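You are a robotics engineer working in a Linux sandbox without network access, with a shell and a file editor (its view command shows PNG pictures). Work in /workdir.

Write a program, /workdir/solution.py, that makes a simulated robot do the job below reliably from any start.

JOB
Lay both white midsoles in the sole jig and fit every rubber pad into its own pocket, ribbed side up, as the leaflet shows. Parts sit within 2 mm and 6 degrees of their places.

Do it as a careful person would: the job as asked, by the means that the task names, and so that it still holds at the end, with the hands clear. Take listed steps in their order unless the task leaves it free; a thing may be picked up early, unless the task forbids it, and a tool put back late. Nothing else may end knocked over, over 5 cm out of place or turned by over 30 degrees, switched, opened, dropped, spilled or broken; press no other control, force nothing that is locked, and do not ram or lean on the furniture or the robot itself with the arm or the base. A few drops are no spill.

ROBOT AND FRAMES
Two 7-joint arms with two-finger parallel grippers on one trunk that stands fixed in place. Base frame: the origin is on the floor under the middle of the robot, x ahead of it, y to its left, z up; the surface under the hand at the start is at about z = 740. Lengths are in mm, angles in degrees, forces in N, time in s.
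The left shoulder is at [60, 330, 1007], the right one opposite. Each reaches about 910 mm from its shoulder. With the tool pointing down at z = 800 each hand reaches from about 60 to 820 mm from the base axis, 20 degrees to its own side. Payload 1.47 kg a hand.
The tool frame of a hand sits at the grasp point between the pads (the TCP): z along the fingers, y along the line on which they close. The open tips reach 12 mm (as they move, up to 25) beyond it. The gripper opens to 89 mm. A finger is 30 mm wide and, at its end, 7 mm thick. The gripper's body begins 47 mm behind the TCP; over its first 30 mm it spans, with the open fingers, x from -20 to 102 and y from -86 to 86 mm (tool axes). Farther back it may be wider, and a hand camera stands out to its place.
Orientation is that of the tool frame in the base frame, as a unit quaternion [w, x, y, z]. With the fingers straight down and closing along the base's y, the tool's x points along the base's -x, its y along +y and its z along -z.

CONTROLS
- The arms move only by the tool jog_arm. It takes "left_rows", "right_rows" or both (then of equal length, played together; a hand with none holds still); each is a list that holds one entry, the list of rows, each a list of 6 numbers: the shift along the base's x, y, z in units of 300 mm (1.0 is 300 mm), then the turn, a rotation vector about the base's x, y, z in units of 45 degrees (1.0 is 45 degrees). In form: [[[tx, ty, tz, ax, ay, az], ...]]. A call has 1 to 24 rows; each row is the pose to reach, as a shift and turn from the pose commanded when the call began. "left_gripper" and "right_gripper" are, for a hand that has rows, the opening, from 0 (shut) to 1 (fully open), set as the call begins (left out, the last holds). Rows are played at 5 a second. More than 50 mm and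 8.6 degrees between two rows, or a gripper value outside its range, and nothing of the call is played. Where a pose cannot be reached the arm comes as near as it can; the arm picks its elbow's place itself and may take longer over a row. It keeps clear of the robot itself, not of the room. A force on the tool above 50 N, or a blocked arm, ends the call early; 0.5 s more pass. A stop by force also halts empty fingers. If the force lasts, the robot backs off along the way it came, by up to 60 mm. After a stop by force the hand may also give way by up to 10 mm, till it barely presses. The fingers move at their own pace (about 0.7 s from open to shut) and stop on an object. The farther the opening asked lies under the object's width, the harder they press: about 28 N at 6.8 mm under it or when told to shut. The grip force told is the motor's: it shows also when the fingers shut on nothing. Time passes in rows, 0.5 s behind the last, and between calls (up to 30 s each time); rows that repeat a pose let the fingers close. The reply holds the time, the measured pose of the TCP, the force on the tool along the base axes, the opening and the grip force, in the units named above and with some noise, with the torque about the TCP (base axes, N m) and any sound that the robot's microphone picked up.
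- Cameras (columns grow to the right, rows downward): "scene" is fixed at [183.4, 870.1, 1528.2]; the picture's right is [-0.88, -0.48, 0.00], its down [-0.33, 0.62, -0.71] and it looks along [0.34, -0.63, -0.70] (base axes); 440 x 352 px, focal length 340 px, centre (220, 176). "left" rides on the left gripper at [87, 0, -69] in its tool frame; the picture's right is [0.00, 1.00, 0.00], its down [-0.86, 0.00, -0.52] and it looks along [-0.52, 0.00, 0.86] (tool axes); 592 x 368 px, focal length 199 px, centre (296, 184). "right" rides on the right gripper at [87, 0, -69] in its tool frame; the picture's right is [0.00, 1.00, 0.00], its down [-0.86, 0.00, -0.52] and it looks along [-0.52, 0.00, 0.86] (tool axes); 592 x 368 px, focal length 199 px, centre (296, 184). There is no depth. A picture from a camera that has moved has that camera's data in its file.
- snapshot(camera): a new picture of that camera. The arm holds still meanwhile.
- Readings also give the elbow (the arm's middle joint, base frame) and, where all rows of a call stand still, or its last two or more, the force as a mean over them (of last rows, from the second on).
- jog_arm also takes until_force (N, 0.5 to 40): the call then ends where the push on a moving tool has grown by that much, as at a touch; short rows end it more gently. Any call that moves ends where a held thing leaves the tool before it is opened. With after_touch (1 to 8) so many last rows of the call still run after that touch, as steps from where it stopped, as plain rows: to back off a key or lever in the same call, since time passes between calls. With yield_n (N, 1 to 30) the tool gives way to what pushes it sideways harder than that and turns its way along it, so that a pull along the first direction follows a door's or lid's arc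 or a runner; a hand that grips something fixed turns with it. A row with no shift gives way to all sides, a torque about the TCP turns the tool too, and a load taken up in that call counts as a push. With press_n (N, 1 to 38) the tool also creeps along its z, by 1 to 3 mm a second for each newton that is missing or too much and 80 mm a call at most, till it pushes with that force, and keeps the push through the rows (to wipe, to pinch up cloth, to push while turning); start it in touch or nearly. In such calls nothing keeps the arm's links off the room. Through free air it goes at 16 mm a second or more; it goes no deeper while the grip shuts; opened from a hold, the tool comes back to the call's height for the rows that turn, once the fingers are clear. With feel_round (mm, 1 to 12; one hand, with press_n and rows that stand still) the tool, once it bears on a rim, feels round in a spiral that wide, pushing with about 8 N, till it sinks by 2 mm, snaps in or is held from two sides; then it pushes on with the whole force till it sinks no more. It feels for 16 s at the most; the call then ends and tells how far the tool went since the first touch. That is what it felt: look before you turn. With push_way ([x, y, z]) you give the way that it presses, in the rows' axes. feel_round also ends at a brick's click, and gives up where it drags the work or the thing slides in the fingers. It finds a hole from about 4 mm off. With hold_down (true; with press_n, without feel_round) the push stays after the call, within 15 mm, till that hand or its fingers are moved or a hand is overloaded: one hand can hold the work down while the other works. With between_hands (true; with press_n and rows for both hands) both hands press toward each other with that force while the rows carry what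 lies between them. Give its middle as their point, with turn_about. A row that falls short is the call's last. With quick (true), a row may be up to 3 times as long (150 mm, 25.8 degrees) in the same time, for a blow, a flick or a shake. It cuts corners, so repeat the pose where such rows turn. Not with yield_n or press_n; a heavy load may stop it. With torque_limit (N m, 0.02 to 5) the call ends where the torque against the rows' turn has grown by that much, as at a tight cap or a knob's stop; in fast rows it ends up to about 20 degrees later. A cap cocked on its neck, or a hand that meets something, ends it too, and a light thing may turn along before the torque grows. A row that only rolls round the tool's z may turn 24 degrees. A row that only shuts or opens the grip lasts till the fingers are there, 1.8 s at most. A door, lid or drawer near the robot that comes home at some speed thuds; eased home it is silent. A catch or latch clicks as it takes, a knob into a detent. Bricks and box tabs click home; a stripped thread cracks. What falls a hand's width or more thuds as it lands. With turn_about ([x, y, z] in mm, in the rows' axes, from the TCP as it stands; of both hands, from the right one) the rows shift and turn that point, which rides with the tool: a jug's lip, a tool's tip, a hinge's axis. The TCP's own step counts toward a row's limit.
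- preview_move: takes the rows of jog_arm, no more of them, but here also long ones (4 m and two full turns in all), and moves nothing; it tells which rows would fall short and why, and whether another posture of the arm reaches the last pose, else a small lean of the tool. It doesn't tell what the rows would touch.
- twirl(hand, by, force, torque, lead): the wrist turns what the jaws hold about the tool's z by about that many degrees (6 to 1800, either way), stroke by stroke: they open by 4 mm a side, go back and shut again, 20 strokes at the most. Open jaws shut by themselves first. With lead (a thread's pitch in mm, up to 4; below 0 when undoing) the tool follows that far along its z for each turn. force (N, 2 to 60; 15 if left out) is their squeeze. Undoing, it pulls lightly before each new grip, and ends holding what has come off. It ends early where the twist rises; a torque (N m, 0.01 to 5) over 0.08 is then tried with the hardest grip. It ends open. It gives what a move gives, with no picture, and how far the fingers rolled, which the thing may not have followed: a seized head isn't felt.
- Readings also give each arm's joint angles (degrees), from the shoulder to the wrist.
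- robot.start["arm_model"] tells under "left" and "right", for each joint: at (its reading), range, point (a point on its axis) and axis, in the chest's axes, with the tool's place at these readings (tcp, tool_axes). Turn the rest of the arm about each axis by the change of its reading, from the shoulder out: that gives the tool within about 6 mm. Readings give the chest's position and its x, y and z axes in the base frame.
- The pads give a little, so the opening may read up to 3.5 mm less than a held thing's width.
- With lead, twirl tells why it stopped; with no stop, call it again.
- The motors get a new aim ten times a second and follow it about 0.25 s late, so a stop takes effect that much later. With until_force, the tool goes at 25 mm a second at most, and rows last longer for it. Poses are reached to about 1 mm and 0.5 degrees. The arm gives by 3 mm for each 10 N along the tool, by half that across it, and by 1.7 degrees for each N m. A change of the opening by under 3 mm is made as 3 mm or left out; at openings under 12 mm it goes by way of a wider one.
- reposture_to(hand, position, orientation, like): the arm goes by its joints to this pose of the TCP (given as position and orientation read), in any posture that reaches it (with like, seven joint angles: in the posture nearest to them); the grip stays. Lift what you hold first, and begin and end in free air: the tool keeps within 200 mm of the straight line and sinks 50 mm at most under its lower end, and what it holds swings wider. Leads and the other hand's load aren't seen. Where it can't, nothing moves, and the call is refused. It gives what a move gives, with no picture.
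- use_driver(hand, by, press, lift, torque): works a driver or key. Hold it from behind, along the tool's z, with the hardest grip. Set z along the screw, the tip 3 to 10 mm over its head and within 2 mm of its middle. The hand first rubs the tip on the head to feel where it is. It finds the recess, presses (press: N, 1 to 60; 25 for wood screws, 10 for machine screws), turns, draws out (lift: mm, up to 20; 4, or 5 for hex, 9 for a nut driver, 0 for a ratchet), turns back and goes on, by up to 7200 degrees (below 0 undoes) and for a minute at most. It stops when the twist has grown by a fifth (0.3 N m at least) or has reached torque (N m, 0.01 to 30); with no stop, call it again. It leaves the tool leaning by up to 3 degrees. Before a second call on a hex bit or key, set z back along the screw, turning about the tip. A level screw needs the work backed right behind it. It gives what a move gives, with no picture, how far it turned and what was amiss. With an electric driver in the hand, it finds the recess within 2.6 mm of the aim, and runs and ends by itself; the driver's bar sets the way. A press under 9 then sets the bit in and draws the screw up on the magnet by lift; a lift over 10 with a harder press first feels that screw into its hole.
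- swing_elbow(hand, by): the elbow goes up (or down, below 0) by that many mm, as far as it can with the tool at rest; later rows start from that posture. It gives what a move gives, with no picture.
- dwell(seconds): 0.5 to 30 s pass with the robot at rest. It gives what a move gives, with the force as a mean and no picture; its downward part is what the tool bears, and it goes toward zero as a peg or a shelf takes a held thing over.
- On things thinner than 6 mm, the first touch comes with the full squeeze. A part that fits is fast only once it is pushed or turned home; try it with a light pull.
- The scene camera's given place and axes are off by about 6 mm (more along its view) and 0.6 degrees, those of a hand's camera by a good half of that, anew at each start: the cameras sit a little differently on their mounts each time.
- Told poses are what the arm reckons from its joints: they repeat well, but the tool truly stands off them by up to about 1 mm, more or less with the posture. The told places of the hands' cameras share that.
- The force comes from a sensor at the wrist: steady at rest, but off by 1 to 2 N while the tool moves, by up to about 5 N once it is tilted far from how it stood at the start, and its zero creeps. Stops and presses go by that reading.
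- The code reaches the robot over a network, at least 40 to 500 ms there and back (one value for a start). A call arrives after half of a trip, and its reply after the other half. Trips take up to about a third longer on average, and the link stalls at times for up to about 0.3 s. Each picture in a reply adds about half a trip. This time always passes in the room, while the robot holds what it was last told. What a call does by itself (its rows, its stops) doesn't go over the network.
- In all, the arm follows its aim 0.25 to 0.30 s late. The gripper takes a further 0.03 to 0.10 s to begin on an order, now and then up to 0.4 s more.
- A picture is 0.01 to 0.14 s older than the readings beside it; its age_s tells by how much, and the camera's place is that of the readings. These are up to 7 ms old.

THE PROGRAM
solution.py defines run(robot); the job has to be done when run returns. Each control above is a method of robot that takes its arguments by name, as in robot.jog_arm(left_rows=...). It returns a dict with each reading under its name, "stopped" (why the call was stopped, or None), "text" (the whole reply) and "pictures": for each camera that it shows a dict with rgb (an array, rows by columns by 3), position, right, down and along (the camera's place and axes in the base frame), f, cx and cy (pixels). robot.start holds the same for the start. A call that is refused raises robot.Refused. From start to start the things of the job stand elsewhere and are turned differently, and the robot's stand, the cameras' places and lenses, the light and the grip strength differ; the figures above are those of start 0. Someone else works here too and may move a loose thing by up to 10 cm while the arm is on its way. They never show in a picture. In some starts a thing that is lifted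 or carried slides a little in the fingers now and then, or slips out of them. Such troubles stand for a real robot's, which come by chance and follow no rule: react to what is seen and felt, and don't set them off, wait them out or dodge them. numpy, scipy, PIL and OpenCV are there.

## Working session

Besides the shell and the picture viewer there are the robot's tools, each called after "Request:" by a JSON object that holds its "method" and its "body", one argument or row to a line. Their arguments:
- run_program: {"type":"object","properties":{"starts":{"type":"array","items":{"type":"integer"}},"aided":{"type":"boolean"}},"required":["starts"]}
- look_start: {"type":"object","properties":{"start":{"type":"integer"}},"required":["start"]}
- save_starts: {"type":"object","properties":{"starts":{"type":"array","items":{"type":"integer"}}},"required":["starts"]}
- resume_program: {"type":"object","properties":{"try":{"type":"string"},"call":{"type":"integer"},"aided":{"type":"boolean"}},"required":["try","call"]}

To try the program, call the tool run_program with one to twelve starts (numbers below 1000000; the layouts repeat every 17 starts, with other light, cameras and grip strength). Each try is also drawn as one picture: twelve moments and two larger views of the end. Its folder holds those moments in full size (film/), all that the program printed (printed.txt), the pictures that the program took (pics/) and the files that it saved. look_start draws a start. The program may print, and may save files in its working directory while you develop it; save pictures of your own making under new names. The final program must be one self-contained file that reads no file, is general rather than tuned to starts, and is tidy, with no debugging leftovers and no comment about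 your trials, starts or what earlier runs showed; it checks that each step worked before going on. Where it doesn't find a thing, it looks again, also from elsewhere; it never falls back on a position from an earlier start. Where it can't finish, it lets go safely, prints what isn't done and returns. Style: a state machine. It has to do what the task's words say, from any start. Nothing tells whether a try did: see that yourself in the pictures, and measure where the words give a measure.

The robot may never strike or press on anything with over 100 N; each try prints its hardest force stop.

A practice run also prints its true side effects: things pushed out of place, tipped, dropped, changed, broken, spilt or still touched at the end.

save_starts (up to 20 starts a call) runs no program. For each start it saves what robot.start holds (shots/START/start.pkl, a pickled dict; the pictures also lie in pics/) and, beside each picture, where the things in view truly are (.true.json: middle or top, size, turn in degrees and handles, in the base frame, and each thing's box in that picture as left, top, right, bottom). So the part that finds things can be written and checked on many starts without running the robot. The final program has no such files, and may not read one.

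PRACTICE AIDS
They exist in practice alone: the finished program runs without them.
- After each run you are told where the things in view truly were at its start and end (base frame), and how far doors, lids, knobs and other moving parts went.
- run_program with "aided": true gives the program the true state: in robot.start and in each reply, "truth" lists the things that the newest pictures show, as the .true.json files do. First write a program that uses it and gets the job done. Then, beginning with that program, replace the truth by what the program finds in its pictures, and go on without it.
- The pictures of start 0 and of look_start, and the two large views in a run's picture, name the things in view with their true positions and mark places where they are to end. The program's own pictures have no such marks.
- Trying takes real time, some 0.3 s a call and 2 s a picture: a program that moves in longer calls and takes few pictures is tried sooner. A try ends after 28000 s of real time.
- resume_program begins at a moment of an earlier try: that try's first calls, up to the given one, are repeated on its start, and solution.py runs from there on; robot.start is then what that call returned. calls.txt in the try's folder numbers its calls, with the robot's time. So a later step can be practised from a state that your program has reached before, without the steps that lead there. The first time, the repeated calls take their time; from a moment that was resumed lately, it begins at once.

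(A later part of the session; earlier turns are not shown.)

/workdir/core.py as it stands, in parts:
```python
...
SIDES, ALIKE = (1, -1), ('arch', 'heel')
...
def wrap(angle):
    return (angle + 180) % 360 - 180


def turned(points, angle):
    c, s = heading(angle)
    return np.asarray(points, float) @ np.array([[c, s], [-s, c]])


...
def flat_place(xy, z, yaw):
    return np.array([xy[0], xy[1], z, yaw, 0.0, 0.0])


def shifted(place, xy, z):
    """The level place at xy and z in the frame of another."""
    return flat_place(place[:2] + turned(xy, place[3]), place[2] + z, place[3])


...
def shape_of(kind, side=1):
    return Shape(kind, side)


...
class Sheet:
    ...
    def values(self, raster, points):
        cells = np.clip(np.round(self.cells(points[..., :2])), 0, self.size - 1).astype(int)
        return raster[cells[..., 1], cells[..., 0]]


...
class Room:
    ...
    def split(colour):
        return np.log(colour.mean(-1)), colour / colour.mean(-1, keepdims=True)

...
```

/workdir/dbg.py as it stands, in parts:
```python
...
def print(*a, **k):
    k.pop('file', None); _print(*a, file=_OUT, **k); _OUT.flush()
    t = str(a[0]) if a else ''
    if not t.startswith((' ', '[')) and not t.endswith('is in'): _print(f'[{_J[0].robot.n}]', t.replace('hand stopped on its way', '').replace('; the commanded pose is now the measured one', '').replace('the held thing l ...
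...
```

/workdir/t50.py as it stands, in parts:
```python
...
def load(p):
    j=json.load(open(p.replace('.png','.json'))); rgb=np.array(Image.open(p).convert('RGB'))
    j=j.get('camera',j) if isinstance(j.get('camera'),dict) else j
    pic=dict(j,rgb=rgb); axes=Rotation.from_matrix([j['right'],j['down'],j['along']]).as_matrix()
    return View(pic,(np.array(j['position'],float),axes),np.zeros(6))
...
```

Request:
{"method": "run_program", "body": {
  "starts": [2076,2077,2078,2079,2080,2081,2082,2083]
}}

```text
start 2076: the program ran to its end; ended at 698 s after 401 calls; force stops 0; side effects: none; picture: runs/063_start2076/film.png
truly, at the start (base frame, mm): sole jig middle [590.0, 110.0, 753.0], turned -90.0 degrees; midsole middle [590.0, 302.0, 749.0], turned -93.0 degrees; heel pad middle [636.0, 399.0, 745.0], turned 22.0 degrees; arch plate middle [522.0, 514.0, 745.0], turned -96.0 degrees; inner ball pad middle [380.0, 127.0, 745.0], turned 28.0 degrees; outer ball pad middle [743.0, 338.0, 745.0], turned -128.0 degrees; flex pad middle [563.0, -281.0, 745.0], turned -7.0 degrees; toe pad middle [600.0, 543.0, 745.0], turned 37.0 degrees; midsole middle [478.0, -93.0, 749.0], turned -89.0 degrees; heel pad middle [409.0, -247.0, 745.0], turned -34.0 degrees; arch plate middle [635.0, -132.0, 745.0], turned -57.0 degrees; inner ball pad middle [750.0, 424.0, 745.0], turned 42.0 degrees; outer ball pad middle [757.0, -161.0, 745.0], turned 38.0 degrees; flex pad middle [327.0, 282.0, 745.0], turned 147.0 degrees; toe pad middle [893.0, -174.0, 745.0], turned -143.0 degrees
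truly, at the end (base frame, mm): sole jig middle [590.0, 110.0, 753.0], turned -90.0 degrees; midsole middle [592.0, 164.0, 761.0], turned -90.0 degrees; heel pad middle [516.0, 166.0, 770.0], turned -90.0 degrees; arch plate middle [573.0, 170.0, 770.0], turned -90.0 degrees; inner ball pad middle [630.0, 147.0, 770.0], turned -90.0 degrees; outer ball pad middle [622.0, 184.0, 770.0], turned -90.0 degrees; flex pad middle [653.0, 165.0, 770.0], turned -90.0 degrees; toe pad middle [677.0, 163.0, 770.0], turned -91.0 degrees; midsole middle [592.0, 56.0, 761.0], turned -90.0 degrees; heel pad middle [516.0, 54.0, 770.0], turned -89.0 degrees; arch plate middle [572.0, 50.0, 770.0], turned -89.0 degrees; inner ball pad middle [629.0, 74.0, 770.0], turned -90.0 degrees; outer ball pad middle [621.0, 37.0, 770.0], turned -89.0 degrees; flex pad middle [652.0, 56.0, 770.0], turned -89.0 degrees; toe pad middle [676.0, 57.0, 770.0], turned -89.0 degrees
sole +1 is in
sole -1 is in
arch -1 is in
arch +1 is in
heel +1 is in
heel -1 is in
outer -1 is in
outer +1 is in
inner -1 is in
inner +1 is in
toe +1 is in
toe -1 is in
flex +1 is in
flex -1 is in
All parts are in their places.

start 2077: the program ran to its end; ended at 940 s after 445 calls; force stops 0; side effects: none; picture: runs/063_start2077/film.png
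truly, at the start (base frame, mm): sole jig middle [590.0, 160.0, 753.0], turned -90.0 degrees; midsole middle [608.0, 340.0, 749.0], turned -94.0 degrees; heel pad middle [595.0, 474.0, 745.0], turned 156.0 degrees; arch plate middle [489.0, 475.0, 745.0], turned 17.0 degrees; inner ball pad middle [812.0, -92.0, 745.0], turned 128.0 degrees; outer ball pad middle [355.0, 389.0, 745.0], turned 25.0 degrees; flex pad middle [710.0, -132.0, 745.0], turned 2.0 degrees; toe pad middle [613.0, 601.0, 745.0], turned 69.0 degrees; midsole middle [497.0, -30.0, 749.0], turned -86.0 degrees; heel pad middle [713.0, -208.0, 745.0], turned -59.0 degrees; arch plate middle [494.0, -136.0, 745.0], turned -95.0 degrees; inner ball pad middle [448.0, 589.0, 745.0], turned -67.0 degrees; outer ball pad middle [425.0, -147.0, 745.0], turned 134.0 degrees; flex pad middle [785.0, 516.0, 745.0], turned 152.0 degrees; toe pad middle [608.0, -170.0, 745.0], turned -93.0 degrees; leaflet middle [856.0, 182.0, 873.0], turned -86.0 degrees
truly, at the end (base frame, mm): sole jig middle [590.0, 160.0, 753.0], turned -90.0 degrees; midsole middle [591.0, 214.0, 761.0], turned -90.0 degrees; heel pad middle [515.0, 216.0, 770.0], turned -89.0 degrees; arch plate middle [572.0, 220.0, 770.0], turned -90.0 degrees; inner ball pad middle [629.0, 196.0, 770.0], turned -91.0 degrees; outer ball pad middle [620.0, 233.0, 770.0], turned -90.0 degrees; flex pad middle [652.0, 215.0, 770.0], turned -90.0 degrees; toe pad middle [675.0, 213.0, 770.0], turned -90.0 degrees; midsole middle [591.0, 106.0, 761.0], turned -90.0 degrees; heel pad middle [515.0, 105.0, 770.0], turned -90.0 degrees; arch plate middle [572.0, 101.0, 770.0], turned -90.0 degrees; inner ball pad middle [629.0, 124.0, 770.0],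 turned -89.0 degrees; outer ball pad middle [620.0, 87.0, 770.0], turned -89.0 degrees; flex pad middle [652.0, 106.0, 770.0], turned -89.0 degrees; toe pad middle [675.0, 108.0, 770.0], turned -89.0 degrees; leaflet middle [856.0, 182.0, 873.0], turned -86.0 degrees
sole +1 is in
sole -1 is in
arch -1 is in
arch +1 is in
heel +1 is in
locate: no heel where one was expected
heel -1 is in
outer -1 is in
outer +1 is in
inner -1 is in
inner +1 is in
toe -1 is in
toe +1 is in
flex -1 is in
flex +1 is in
All parts are in their places.

start 2078: the program ran to its end; ended at 946 s after 489 calls; force stops 0; side effects: none; picture: runs/063_start2078/film.png
truly, at the start (base frame, mm): sole jig middle [590.0, -40.0, 753.0], turned -90.0 degrees; midsole middle [594.0, 197.0, 749.0], turned -99.0 degrees; heel pad middle [822.0, 382.0, 745.0], turned 14.0 degrees; arch plate middle [679.0, 314.0, 745.0], turned -136.0 degrees; inner ball pad middle [584.0, -337.0, 745.0], turned 23.0 degrees; outer ball pad middle [379.0, 161.0, 745.0], turned 44.0 degrees; flex pad middle [634.0, -396.0, 745.0], turned -2.0 degrees; toe pad middle [599.0, 372.0, 745.0], turned 131.0 degrees; midsole middle [590.0, -224.0, 749.0], turned -94.0 degrees; heel pad middle [770.0, -425.0, 745.0], turned 113.0 degrees; arch plate middle [424.0, -281.0, 745.0], turned -92.0 degrees; inner ball pad middle [793.0, 248.0, 745.0], turned -32.0 degrees; outer ball pad middle [343.0, -134.0, 745.0], turned -150.0 degrees; flex pad middle [406.0, 314.0, 745.0], turned -173.0 degrees; toe pad middle [466.0, -385.0, 745.0], turned 139.0 degrees
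truly, at the end (base frame, mm): sole jig middle [590.0, -40.0, 753.0], turned -90.0 degrees; midsole middle [592.0, 14.0, 761.0], turned -90.0 degrees; heel pad middle [515.0, 16.0, 770.0], turned -90.0 degrees; arch plate middle [572.0, 20.0, 770.0], turned -90.0 degrees; inner ball pad middle [629.0, -4.0, 770.0], turned -90.0 degrees; outer ball pad middle [621.0, 34.0, 770.0], turned -90.0 degrees; flex pad middle [652.0, 15.0, 770.0], turned -90.0 degrees; toe pad middle [676.0, 13.0, 770.0], turned -90.0 degrees; midsole middle [592.0, -94.0, 761.0], turned -90.0 degrees; heel pad middle [516.0, -96.0, 770.0], turned -90.0 degrees; arch plate middle [572.0, -99.0, 770.0], turned -90.0 degrees; inner ball pad middle [629.0, -76.0, 770.0], turned -90.0 degrees; outer ball pad middle [620.0, -113.0, 770.0], turned -89.0 degrees; flex pad middle [652.0, -95.0, 770.0], turned -90.0 degrees; toe pad middle [676.0, -94.0, 770.0], turned -89.0 degrees
sole -1 is in
insert: the grip on the sole has changed
sole +1 is in
arch +1 is in
arch -1 is in
heel +1 is in
heel -1 is in
outer -1 is in
outer +1 is in
inner -1 is in
inner +1 is in
aim: the toe has slid in the fingers
aim: the toe has slid in the fingers
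toe -1 is in
toe +1 is in
carry: the right hand stopped on its way (stopped in row 5 (right hand): the held thing left the tool; the commanded pose is now the measured one)
flex -1 is in
flex +1 is in
All parts are in their places.

start 2079: the program ran to its end; ended at 1079 s after 516 calls; force stops 0; side effects: none; picture: runs/063_start2079/film.png
truly, at the start (base frame, mm): sole jig middle [590.0, -40.0, 753.0], turned -90.0 degrees; midsole middle [528.0, 178.0, 749.0], turned -92.0 degrees; heel pad middle [654.0, 263.0, 745.0], turned -177.0 degrees; arch plate middle [767.0, 377.0, 745.0], turned -23.0 degrees; inner ball pad middle [410.0, -355.0, 745.0], turned -144.0 degrees; outer ball pad middle [685.0, 384.0, 745.0], turned 69.0 degrees; flex pad middle [671.0, -429.0, 745.0], turned 7.0 degrees; toe pad middle [421.0, 334.0, 745.0], turned 19.0 degrees; midsole middle [549.0, -226.0, 749.0], turned -95.0 degrees; heel pad middle [873.0, -391.0, 745.0], turned -79.0 degrees; arch plate middle [513.0, -364.0, 745.0], turned -83.0 degrees; inner ball pad middle [676.0, 155.0, 745.0], turned 133.0 degrees; outer ball pad middle [819.0, -301.0, 745.0], turned 123.0 degrees; flex pad middle [413.0, 417.0, 745.0], turned -155.0 degrees; toe pad middle [605.0, -326.0, 745.0], turned -55.0 degrees; leaflet middle [888.0, 0.0, 873.0], turned -89.0 degrees
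truly, at the end (base frame, mm): sole jig middle [590.0, -40.0, 753.0], turned -90.0 degrees; midsole middle [591.0, 14.0, 761.0], turned -90.0 degrees; heel pad middle [515.0, 15.0, 770.0], turned -90.0 degrees; arch plate middle [572.0, 19.0, 770.0], turned -90.0 degrees; inner ball pad middle [629.0, -4.0, 770.0], turned -91.0 degrees; outer ball pad middle [620.0, 33.0, 770.0], turned -91.0 degrees; flex pad middle [652.0, 15.0, 770.0], turned -90.0 degrees; toe pad middle [676.0, 14.0, 770.0], turned -90.0 degrees; midsole middle [592.0, -95.0, 761.0], turned -90.0 degrees; heel pad middle [516.0, -96.0, 770.0], turned -91.0 degrees; arch plate middle [573.0, -101.0, 770.0], turned -90.0 degrees; inner ball pad middle [629.0, -77.0, 770.0], turned -90.0 degrees; outer ball pad middle [620.0, -114.0, 770.0], turned -90.0 degrees; flex pad middle [652.0, -96.0, 770.0], turned -90.0 degrees; toe pad middle [676.0, -94.0, 770.0], turned -90.0 degrees; leaflet middle [888.0, 0.0, 873.0], turned -89.0 degrees
sole -1 is in
sole +1 is in
approach: the arch is no longer where it was
locate: no arch where one was expected
arch +1 is in
arch -1 is in
heel -1 is in
heel +1 is in
outer +1 is in
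outer -1 is in
inner +1 is in
inner -1 is in
toe +1 is in
toe -1 is in
insert: the flex does not go into its seat
carry: the right hand stopped on its way (stopped in row 3 (right hand): the held thing left the tool; the commanded pose is now the measured one)
flex -1 is in
flex +1 is in
All parts are in their places.

start 2080: the program ran to its end; ended at 1003 s after 542 calls; force stops 0; side effects: none; picture: runs/063_start2080/film.png
truly, at the start (base frame, mm): sole jig middle [627.0, 130.0, 753.0], turned -174.0 degrees; midsole middle [324.0, 331.0, 749.0], turned -9.0 degrees; heel pad middle [663.0, 436.0, 745.0], turned 84.0 degrees; arch plate middle [764.0, 412.0, 745.0], turned 151.0 degrees; inner ball pad middle [564.0, -261.0, 745.0], turned -18.0 degrees; outer ball pad middle [663.0, 321.0, 745.0], turned -79.0 degrees; flex pad middle [588.0, -188.0, 745.0], turned 29.0 degrees; toe pad middle [432.0, 109.0, 745.0], turned 64.0 degrees; midsole middle [602.0, -86.0, 749.0], turned -97.0 degrees; heel pad middle [796.0, -215.0, 745.0], turned 32.0 degrees; arch plate middle [441.0, -114.0, 745.0], turned -95.0 degrees; inner ball pad middle [506.0, 453.0, 745.0], turned 42.0 degrees; outer ball pad middle [317.0, -93.0, 745.0], turned -103.0 degrees; flex pad middle [850.0, 396.0, 745.0], turned 159.0 degrees; toe pad middle [678.0, -181.0, 745.0], turned -34.0 degrees; leaflet middle [893.0, 123.0, 873.0], turned -88.0 degrees
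truly, at the end (base frame, mm): sole jig middle [627.0, 130.0, 753.0], turned -174.0 degrees; midsole middle [681.0, 134.0, 761.0], turned -174.0 degrees; heel pad middle [675.0, 210.0, 770.0], turned -175.0 degrees; arch plate middle [684.0, 154.0, 770.0], turned -174.0 degrees; inner ball pad middle [666.0, 95.0, 770.0], turned -174.0 degrees; outer ball pad middle [703.0, 108.0, 770.0], turned -174.0 degrees; flex pad middle [687.0, 74.0, 770.0], turned -175.0 degrees; toe pad middle [689.0, 50.0, 770.0], turned -174.0 degrees; midsole middle [573.0, 124.0, 761.0], turned -175.0 degrees; heel pad middle [564.0, 200.0, 770.0], turned -175.0 degrees; arch plate middle [565.0, 142.0, 770.0], turned -175.0 degrees; inner ball pad middle [594.0, 88.0, 770.0], turned -174.0 degrees; outer ball pad middle [557.0, 93.0, 770.0], turned -174.0 degrees; flex pad middle [578.0, 64.0, 770.0], turned -175.0 degrees; toe pad middle [581.0, 40.0, 770.0], turned -174.0 degrees; leaflet middle [893.0, 123.0, 873.0], turned -88.0 degrees
sole -1 is in
carry: the left hand stopped on its way (stopped in row 7 (left hand): the held thing left the tool; the commanded pose is now the measured one)
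carry: the grip on the sole has changed
carry: the left hand stopped on its way (stopped in row 3 (left hand): the held thing left the tool; the commanded pose is now the measured one)
sole +1 is in
arch -1 is in
arch +1 is in
heel +1 is in
heel -1 is in
outer -1 is in
outer +1 is in
inner -1 is in
inner +1 is in
carry: the right hand stopped on its way (stopped in row 12 (right hand): the held thing left the tool; the commanded pose is now the measured one)
toe -1 is in
toe +1 is in
flex +1 is in
flex -1 is in
All parts are in their places.

start 2081: the program ran to its end; ended at 962 s after 484 calls; force stops 0; side effects: none; picture: runs/063_start2081/film.png
truly, at the start (base frame, mm): sole jig middle [590.0, 10.0, 753.0], turned -90.0 degrees; midsole middle [636.0, 193.0, 749.0], turned -94.0 degrees; heel pad middle [557.0, 308.0, 745.0], turned 23.0 degrees; arch plate middle [540.0, 433.0, 745.0], turned 6.0 degrees; inner ball pad middle [644.0, -366.0, 745.0], turned -82.0 degrees; outer ball pad middle [829.0, 296.0, 745.0], turned 141.0 degrees; flex pad middle [673.0, -285.0, 745.0], turned 21.0 degrees; toe pad middle [372.0, 66.0, 745.0], turned 58.0 degrees; midsole middle [620.0, -185.0, 749.0], turned -91.0 degrees; heel pad middle [481.0, -355.0, 745.0], turned -30.0 degrees; arch plate middle [574.0, -274.0, 745.0], turned -107.0 degrees; inner ball pad middle [729.0, 445.0, 745.0], turned 170.0 degrees; outer ball pad middle [809.0, -257.0, 745.0], turned -174.0 degrees; flex pad middle [393.0, 236.0, 745.0], turned 19.0 degrees; toe pad middle [306.0, -129.0, 745.0], turned 43.0 degrees
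truly, at the end (base frame, mm): sole jig middle [590.0, 10.0, 753.0], turned -90.0 degrees; midsole middle [592.0, 64.0, 761.0], turned -90.0 degrees; heel pad middle [516.0, 66.0, 770.0], turned -90.0 degrees; arch plate middle [573.0, 70.0, 770.0], turned -90.0 degrees; inner ball pad middle [629.0, 46.0, 770.0], turned -90.0 degrees; outer ball pad middle [620.0, 83.0, 770.0], turned -90.0 degrees; flex pad middle [653.0, 65.0, 770.0], turned -90.0 degrees; toe pad middle [676.0, 63.0, 770.0], turned -90.0 degrees; midsole middle [592.0, -45.0, 761.0], turned -90.0 degrees; heel pad middle [516.0, -46.0, 770.0], turned -90.0 degrees; arch plate middle [572.0, -51.0, 770.0], turned -90.0 degrees; inner ball pad middle [629.0, -27.0, 770.0], turned -89.0 degrees; outer ball pad middle [621.0, -64.0, 770.0], turned -89.0 degrees; flex pad middle [653.0, -44.0, 770.0], turned -90.0 degrees; toe pad middle [676.0, -44.0, 770.0], turned -90.0 degrees
sole +1 is in
sole -1 is in
arch -1 is in
arch +1 is in
heel +1 is in
heel -1 is in
outer -1 is in
outer +1 is in
inner -1 is in
inner +1 is in
toe -1 is in
aim: the toe has slid in the fingers
toe +1 is in
grip: the flex is not between the fingers as it should be
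locate: no flex where one was expected
flex -1 is in
flex +1 is in
All parts are in their places.

start 2082: the program ran to its end; ended at 766 s after 423 calls; force stops 0; side effects: none; picture: runs/063_start2082/film.png
truly, at the start (base frame, mm): sole jig middle [640.0, 60.0, 753.0], turned -90.0 degrees; midsole middle [678.0, 253.0, 749.0], turned -92.0 degrees; heel pad middle [482.0, 327.0, 745.0], turned 141.0 degrees; arch plate middle [615.0, 458.0, 745.0], turned 57.0 degrees; inner ball pad middle [786.0, -211.0, 745.0], turned -133.0 degrees; outer ball pad middle [650.0, 384.0, 745.0], turned -93.0 degrees; flex pad middle [659.0, -199.0, 745.0], turned 22.0 degrees; toe pad middle [579.0, 346.0, 745.0], turned -40.0 degrees; midsole middle [481.0, -129.0, 749.0], turned 99.0 degrees; heel pad middle [404.0, -242.0, 745.0], turned -67.0 degrees; arch plate middle [569.0, -252.0, 745.0], turned -100.0 degrees; inner ball pad middle [831.0, 408.0, 745.0], turned -22.0 degrees; outer ball pad middle [772.0, -147.0, 745.0], turned 38.0 degrees; flex pad middle [512.0, 466.0, 745.0], turned 3.0 degrees; toe pad middle [675.0, -305.0, 745.0], turned 14.0 degrees
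truly, at the end (base frame, mm): sole jig middle [640.0, 60.0, 753.0], turned -90.0 degrees; midsole middle [642.0, 114.0, 761.0], turned -90.0 degrees; heel pad middle [566.0, 117.0, 770.0], turned -90.0 degrees; arch plate middle [623.0, 120.0, 770.0], turned -90.0 degrees; inner ball pad middle [680.0, 95.0, 770.0], turned -90.0 degrees; outer ball pad middle [671.0, 133.0, 770.0], turned -90.0 degrees; flex pad middle [703.0, 115.0, 770.0], turned -90.0 degrees; toe pad middle [726.0, 114.0, 770.0], turned -89.0 degrees; midsole middle [642.0, 6.0, 761.0], turned -90.0 degrees; heel pad middle [565.0, 3.0, 770.0], turned -89.0 degrees; arch plate middle [622.0, 0.0, 770.0], turned -90.0 degrees; inner ball pad middle [679.0, 24.0, 770.0], turned -89.0 degrees; outer ball pad middle [671.0, -13.0, 770.0], turned -89.0 degrees; flex pad middle [702.0, 5.0, 770.0], turned -90.0 degrees; toe pad middle [725.0, 7.0, 770.0], turned -90.0 degrees
sole +1 is in
sole -1 is in
arch -1 is in
arch +1 is in
heel +1 is in
heel -1 is in
outer -1 is in
outer +1 is in
inner -1 is in
inner +1 is in
toe -1 is in
toe +1 is in
flex -1 is in
flex +1 is in
All parts are in their places.

start 2083: the program ran to its end; ended at 1097 s after 531 calls; force stops 0; side effects: none; picture: runs/063_start2083/film.png
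truly, at the start (base frame, mm): sole jig middle [590.0, -40.0, 753.0], turned -90.0 degrees; midsole middle [500.0, 165.0, 749.0], turned -89.0 degrees; heel pad middle [382.0, -54.0, 745.0], turned 137.0 degrees; arch plate middle [751.0, 392.0, 745.0], turned 56.0 degrees; inner ball pad middle [620.0, -305.0, 745.0], turned 174.0 degrees; outer ball pad middle [449.0, 308.0, 745.0], turned 49.0 degrees; flex pad middle [537.0, -397.0, 745.0], turned 38.0 degrees; toe pad middle [522.0, 274.0, 745.0], turned 104.0 degrees; midsole middle [586.0, -222.0, 749.0], turned -89.0 degrees; heel pad middle [920.0, -377.0, 745.0], turned 115.0 degrees; arch plate middle [433.0, -241.0, 745.0], turned -78.0 degrees; inner ball pad middle [640.0, 267.0, 745.0], turned -155.0 degrees; outer ball pad middle [801.0, -308.0, 745.0], turned -163.0 degrees; flex pad middle [381.0, 58.0, 745.0], turned 136.0 degrees; toe pad middle [407.0, -171.0, 745.0], turned -64.0 degrees; leaflet middle [869.0, 28.0, 873.0], turned -88.0 degrees
truly, at the end (base frame, mm): sole jig middle [537.0, -14.0, 753.0], turned -90.0 degrees; midsole middle [539.0, 41.0, 761.0], turned -91.0 degrees; heel pad middle [462.0, 43.0, 770.0], turned -90.0 degrees; arch plate middle [519.0, 46.0, 770.0], turned -90.0 degrees; inner ball pad middle [577.0, 22.0, 770.0], turned -91.0 degrees; outer ball pad middle [567.0, 59.0, 770.0], turned -91.0 degrees; flex pad middle [599.0, 41.0, 770.0], turned -91.0 degrees; toe pad middle [623.0, 39.0, 770.0], turned -91.0 degrees; midsole middle [538.0, -68.0, 761.0], turned -90.0 degrees; heel pad middle [462.0, -70.0, 770.0], turned -91.0 degrees; arch plate middle [518.0, -74.0, 770.0], turned -90.0 degrees; inner ball pad middle [575.0, -51.0, 770.0], turned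 -90.0 degrees; outer ball pad middle [567.0, -87.0, 770.0], turned -90.0 degrees; flex pad middle [599.0, -68.0, 770.0], turned -90.0 degrees; toe pad middle [622.0, -68.0, 770.0], turned -90.0 degrees; leaflet middle [869.0, 28.0, 873.0], turned -88.0 degrees
calibrate: the jig is not where it was seen
sole +1 is in
sole -1 is in
carry: the left hand stopped on its way (stopped in row 9 (left hand): the held thing left the tool; the commanded pose is now the measured one)
arch -1 is in
arch +1 is in
locate: no heel where one was expected
heel -1 is in
heel +1 is in
outer +1 is in
outer -1 is in
inner +1 is in
inner -1 is in
aim: the toe has slid in the fingers
toe +1 is in
toe -1 is in
flex -1 is in
flex +1 is in
All parts are in their places.
```

```bash
cd /workdir && cmp solution.py bak/final_059.py && cmp solution.py runs/063_start2083/solution.py && cmp solution.py runs/059_start2067/solution.py && echo same
grep -nE "open\(|pickle|truth|imwrite|\.save\(|TODO|debug|trial|start [0-9]" solution.py | head
cat > t80.py <<'EOF'
import numpy as np
from core import *
# true end places as reported: jig; then for side +1 and -1: sole heel arch inner outer flex toe (x y yaw)
D = {
2067:"590 60 -90;592 115 -90 516 117 -90 572 120 -90 629 96 -91 621 134 -91 653 114 -91 676 114 -90;591 6 -90 515 4 -89 573 0 -90 629 25 -89 620 -13 -90 652 6 -90 675 7 -90",
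2068:"590 -40 -90;592 14 -90 516 16 -90 573 20 -90 629 -3 -90 620 33 -91 653 14 -90 676 13 -91;591 -94 -90 515 -95 -90 572 -99 -90 629 -76 -90 620 -113 -89 652 -94 -90 675 -93 -89",
2069:"590 10 -90;592 64 -90 515 66 -90 572 70 -90 629 46 -90 620 83 -91 653 65 -90 676 63 -91;592 -45 -90 515 -46 -90 572 -50 -90 629 -26 -90 620 -64 -90 652 -45 -91 676 -44 -90",
2070:"640 10 -90;641 64 -90 565 66 -91 622 70 -91 679 46 -91 670 83 -91 702 65 -91 726 63 -91;641 -44 -90 565 -46 -89 622 -50 -90 679 -27 -90 670 -64 -89 701 -45 -90 725 -43 -90",
2071:"590 60 -90;592 114 -90 515 116 -90 572 120 -90 629 96 -90 620 133 -91 652 115 -90 675 113 -90;592 6 -90 516 4 -90 572 0 -90 629 24 -90 621 -13 -89 652 5 -89 676 7 -89",
2072:"590 60 -90;592 114 -90 515 116 -90 572 120 -90 629 96 -90 621 134 -90 653 114 -90 676 114 -90;592 6 -90 516 4 -89 573 0 -90 629 24 -89 621 -13 -89 653 6 -90 676 7 -89",
2073:"590 60 -90;591 114 -90 515 116 -90 572 121 -90 629 97 -90 620 133 -90 652 115 -90 676 113 -91;592 6 -90 515 5 -90 572 0 -90 630 24 -90 620 -13 -90 653 5 -90 676 6 -90",
2074:"590 160 -90;591 214 -90 515 216 -90 572 220 -90 629 196 -91 620 233 -90 652 214 -91 676 213 -91;591 106 -90 516 105 -90 573 101 -90 629 124 -90 620 87 -90 652 106 -90 676 107 -90",
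2075:"590 10 -90;591 64 -90 515 66 -90 572 70 -90 628 46 -90 620 83 -91 652 64 -90 675 63 -90;592 -44 -90 515 -46 -90 573 -50 -90 629 -26 -90 620 -64 -89 652 -45 -89 676 -44 -90",
2076:"590 110 -90;592 164 -90 516 166 -90 573 170 -90 630 147 -90 622 184 -90 653 165 -90 677 163 -91;592 56 -90 516 54 -89 572 50 -89 629 74 -90 621 37 -89 652 56 -89 676 57 -89",
2077:"590 160 -90;591 214 -90 515 216 -89 572 220 -90 629 196 -91 620 233 -90 652 215 -90 675 213 -90;591 106 -90 515 105 -90 572 101 -90 629 124 -89 620 87 -89 652 106 -89 675 108 -89",
2078:"590 -40 -90;592 14 -90 515 16 -90 572 20 -90 629 -4 -90 621 34 -90 652 15 -90 676 13 -90;592 -94 -90 516 -96 -90 572 -99 -90 629 -76 -90 620 -113 -89 652 -95 -90 676 -94 -89",
2079:"590 -40 -90;591 14 -90 515 15 -90 572 19 -90 629 -4 -91 620 33 -91 652 15 -90 676 14 -90;592 -95 -90 516 -96 -91 573 -101 -90 629 -77 -90 620 -114 -90 652 -96 -90 676 -94 -90",
2080:"627 130 -174;681 134 -174 675 210 -175 684 154 -174 666 95 -174 703 108 -174 687 74 -175 689 50 -174;573 124 -175 564 200 -175 565 142 -175 594 88 -174 557 93 -174 578 64 -175 581 40 -174",
2081:"590 10 -90;592 64 -90 516 66 -90 573 70 -90 629 46 -90 620 83 -90 653 65 -90 676 63 -90;592 -45 -90 516 -46 -90 572 -51 -90 629 -27 -89 621 -64 -89 653 -44 -90 676 -44 -90",
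2082:"640 60 -90;642 114 -90 566 117 -90 623 120 -90 680 95 -90 671 133 -90 703 115 -90 726 114 -89;642 6 -90 565 3 -89 622 0 -90 679 24 -89 671 -13 -89 702 5 -90 725 7 -90",
2083:"537 -14 -90;539 41 -91 462 43 -90 519 46 -90 577 22 -91 567 59 -91 599 41 -91 623 39 -91;538 -68 -90 462 -70 -91 518 -74 -90 575 -51 -90 567 -87 -90 599 -68 -90 622 -68 -90"}
K = 'sole heel arch inner outer flex toe'.split()
for n, t in D.items():
    j, *S = [np.array(p.split(), float).reshape(-1, 3) for p in t.split(';')]
    J = flat_place(j[0], 740, j[0, 2]); so, pj, ps, yw = [], [], [], []
    for side, P in zip(SIDES, S):
        bed = shifted(J, shape_of('sole', side).seat, 12); real = flat_place(P[0], 752, P[0, 2])
        so.append(np.linalg.norm(P[0, :2] - bed[:2])); yw += list(np.abs(wrap(P[:, 2] - J[3])))
        for k, p in zip(K[1:], P[1:]):
            pj.append(np.linalg.norm(p[:2] - shifted(bed, shape_of(k, side).seat, 0)[:2]))
            ps.append(np.linalg.norm(p[:2] - shifted(real, shape_of(k, side).seat, 0)[:2]))
    print(n, f'sole {max(so):.1f}  pad/jig {max(pj):.1f}  pad/sole {max(ps):.1f}  turn {max(yw):.0f}')
EOF
python t80.py
echo; for p in "left the tool" "slid in the fingers" "grip on the" "not between the fingers" "does not go into" "no longer where|not where it was" "All parts are in"; do echo "$p: $(cat runs/059_*/printed.txt runs/063_*/printed.txt | grep -cE "$p") times in $(grep -lE "$p" runs/059_*/printed.txt runs/063_*/printed.txt | wc -l) tries"; done
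```

```text
same
2067 sole 0.8  pad/jig 1.6  pad/sole 1.5  turn 1
2068 sole 0.7  pad/jig 1.5  pad/sole 1.1  turn 1
2069 sole 0.8  pad/jig 1.5  pad/sole 1.5  turn 1
2070 sole 0.7  pad/jig 1.5  pad/sole 1.9  turn 1
2071 sole 0.4  pad/jig 1.5  pad/sole 1.3  turn 1
2072 sole 0.4  pad/jig 1.5  pad/sole 1.3  turn 1
2073 sole 0.7  pad/jig 1.5  pad/sole 1.9  turn 1
2074 sole 0.7  pad/jig 1.5  pad/sole 1.9  turn 1
2075 sole 0.7  pad/jig 1.5  pad/sole 1.3  turn 1
2076 sole 0.4  pad/jig 2.3  pad/sole 1.9  turn 1
2077 sole 0.7  pad/jig 2.1  pad/sole 2.0  turn 1
2078 sole 0.4  pad/jig 1.5  pad/sole 1.3  turn 1
2079 sole 0.8  pad/jig 1.5  pad/sole 1.6  turn 1
2080 sole 1.3  pad/jig 2.2  pad/sole 1.4  turn 1
2081 sole 0.8  pad/jig 1.5  pad/sole 1.4  turn 1
2082 sole 0.4  pad/jig 1.6  pad/sole 1.8  turn 1
2083 sole 0.8  pad/jig 1.7  pad/sole 1.7  turn 1

left the tool: 10 times in 6 tries
slid in the fingers: 6 times in 5 tries
grip on the: 2 times in 2 tries
not between the fingers: 2 times in 2 tries
does not go into: 1 times in 1 tries
no longer where|not where it was: 4 times in 4 tries
All parts are in: 17 times in 17 tries
```

View /workdir/runs/063_start2080/film.png

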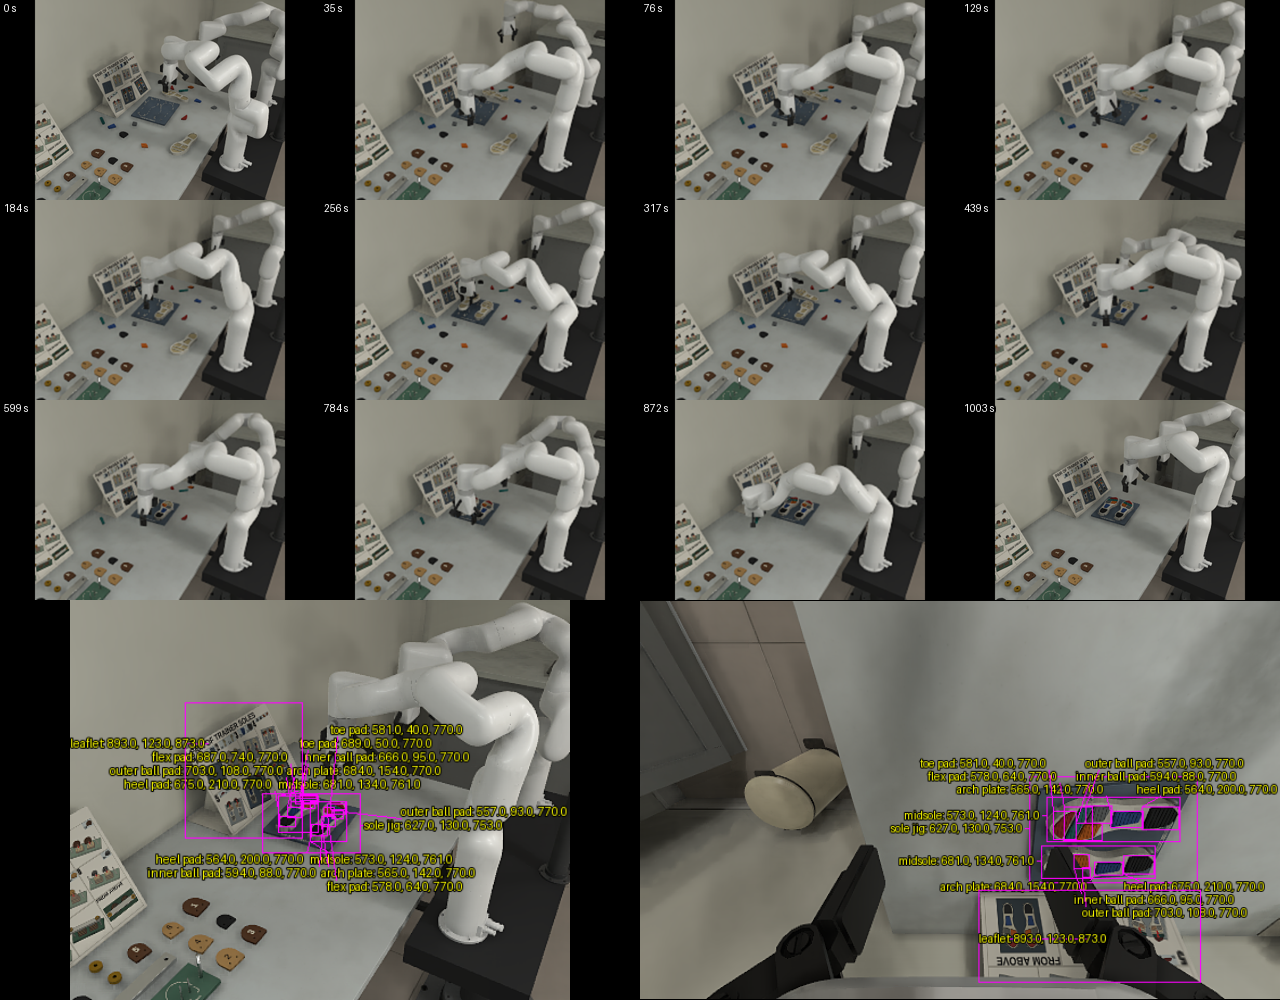

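```bash
cd /workdir && cat > t81.py <<'EOF'
import io, contextlib, json, glob
with contextlib.redirect_stdout(io.StringIO()):
    from t80 import *
np.set_printoptions(precision=2, suppress=True)
sizes = {}
for f in glob.glob('shots/*/**/*.true.json', recursive=True)[:12] + glob.glob('start0/pics/*.true.json'):
    d = json.load(open(f))
    for t in (d if isinstance(d, list) else next(v for v in d.values() if isinstance(v, list))):
        sizes[t['name']] = t.get('size')
print({k: v for k, v in sizes.items() if 'pad' in k or 'plate' in k or 'sole' in k})
mid = lambda k, s: (shape_of(k, s).outline.min(0) + shape_of(k, s).outline.max(0)) / 2
for k in K[1:]:
    print(k, 'model box', np.ptp(shape_of(k).outline, axis=0), 'box middle off my origin', mid(k, 1))
rows = {}
for n, t in D.items():
    j, *S = [np.array(p.split(), float).reshape(-1, 3) for p in t.split(';')]
    J = flat_place(j[0], 740, j[0, 2]); out = []
    for side, P in zip(SIDES, S):
        bed = shifted(J, shape_of('sole', side).seat, 12)
        for k, p in zip(K[1:], P[1:]):
            old = turned(p[:2] - shifted(bed, shape_of(k, side).seat, 0)[:2], -J[3]); new = old - mid(k, side)
            rows.setdefault(k, []).append(new * (side, 1)); out.append((np.linalg.norm(old), np.linalg.norm(new), k, side))
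    a, b = max(out), max(out, key=lambda o: o[1])
    print(n, f'old {a[0]:.1f} {a[2]} {a[3]:+d} | by the pad box middle {b[1]:.1f} {b[2]} {b[3]:+d}')
for k, v in rows.items(): print(k, 'mean', np.mean(v, 0), 'sd', np.std(v, 0))
EOF
python t81.py | cut -c1-400; ls runs/063_start2076/pics | tail -14; cat $(ls runs/063_start2076/pics/*.json | tail -1) | cut -c1-500
```

```text
{'sole jig': [230.0, 250.0, 26.0], 'midsole': [80.0, 210.0, 18.0], 'heel pad': [43.0, 46.0, 10.0], 'arch plate': [31.0, 44.0, 10.0], 'inner ball pad': [33.0, 35.0, 10.0], 'outer ball pad': [31.0, 34.0, 10.0], 'flex pad': [68.0, 32.0, 10.0], 'toe pad': [55.0, 31.0, 10.0]}
heel model box [42.71 45.47] box middle off my origin [0. 0.]
arch model box [31.07 43.83] box middle off my origin [-0.  0.]
inner model box [32.67 34.81] box middle off my origin [-0.07 -0.01]
outer model box [30.78 33.45] box middle off my origin [ 0.01 -0.07]
flex model box [68.06 32.16] box middle off my origin [-0.16  0.06]
toe model box [54.98 31.16] box middle off my origin [0.46 0.57]
2067 old 1.6 inner -1 | by the pad box middle 1.6 inner -1
2068 old 1.5 toe +1 | by the pad box middle 1.3 heel -1
2069 old 1.5 toe +1 | by the pad box middle 0.9 flex +1
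2070 old 1.5 toe +1 | by the pad box middle 1.2 flex -1
2071 old 1.5 toe -1 | by the pad box middle 0.9 heel +1
2072 old 1.5 toe -1 | by the pad box middle 1.1 flex +1
2073 old 1.5 toe +1 | by the pad box middle 1.3 heel -1
2074 old 1.5 toe +1 | by the pad box middle 1.0 arch -1
2075 old 1.5 inner +1 | by the pad box middle 1.6 inner +1
2076 old 2.3 toe +1 | by the pad box middle 1.6 toe +1
2077 old 2.1 toe -1 | by the pad box middle 1.8 toe -1
2078 old 1.5 toe +1 | by the pad box middle 1.2 arch -1
2079 old 1.5 flex -1 | by the pad box middle 1.4 flex -1
2080 old 2.2 heel -1 | by the pad box middle 2.2 heel -1
2081 old 1.5 toe +1 | by the pad box middle 1.2 arch -1
2082 old 1.6 inner +1 | by the pad box middle 1.6 inner +1
2083 old 1.7 arch -1 | by the pad box middle 1.7 arch -1
heel mean [ 0.03 -0.56] sd [0.53 0.54]
arch mean [ 0.03 -0.44] sd [0.5 0.5]
inner mean [ 0.39 -0.42] sd [0.55 0.43]
outer mean [ 0.14 -0.32] sd [0.44 0.55]
flex mean [0.02 0.09] sd [0.57 0.58]
toe mean [0.31 0.18] sd [0.6  0.52]
410_right.json
410_right.png
420_right.json
420_right.png
422_right.json
422_right.png
431_left.json
431_left.png
435_left.json
435_left.png
439_left.json
439_left.png
441_left.json
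441_left.png
{"position": [596.3, 2.2, 919.6], "right": [-0.9985, -0.0551, 0.0002], "down": [-0.047, 0.8535, 0.519], "along": [-0.0289, 0.5182, -0.8548], "f": 199.0, "cx": 296.0, "cy": 184.0, "age_s": 0.051}
```

```bash
cd /workdir && cmp solution.py bak/final_059.py && echo identical && python3 -m py_compile solution.py && echo compiles && wc -l solution.py && grep -nE "open\(|pickle|truth|imread|np\.load" solution.py | head; ls runs | tail -20; echo; cat runs/063_start2080/printed.txt | tail -40
```

```text
identical
compiles
2193 solution.py
059_start2067
059_start2068
059_start2069
059_start2070
059_start2071
059_start2072
059_start2073
059_start2074
059_start2075
060_start2069
061_start2069
062_start2069
063_start2076
063_start2077
063_start2078
063_start2079
063_start2080
063_start2081
063_start2082
063_start2083

sole -1 is in
carry: the left hand stopped on its way (stopped in row 7 (left hand): the held thing left the tool; the commanded pose is now the measured one)
carry: the grip on the sole has changed
carry: the left hand stopped on its way (stopped in row 3 (left hand): the held thing left the tool; the commanded pose is now the measured one)
sole +1 is in
arch -1 is in
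arch +1 is in
heel +1 is in
heel -1 is in
outer -1 is in
outer +1 is in
inner -1 is in
inner +1 is in
carry: the right hand stopped on its way (stopped in row 12 (right hand): the held thing left the tool; the commanded pose is now the measured one)
toe -1 is in
toe +1 is in
flex +1 is in
flex -1 is in
All parts are in their places.
```

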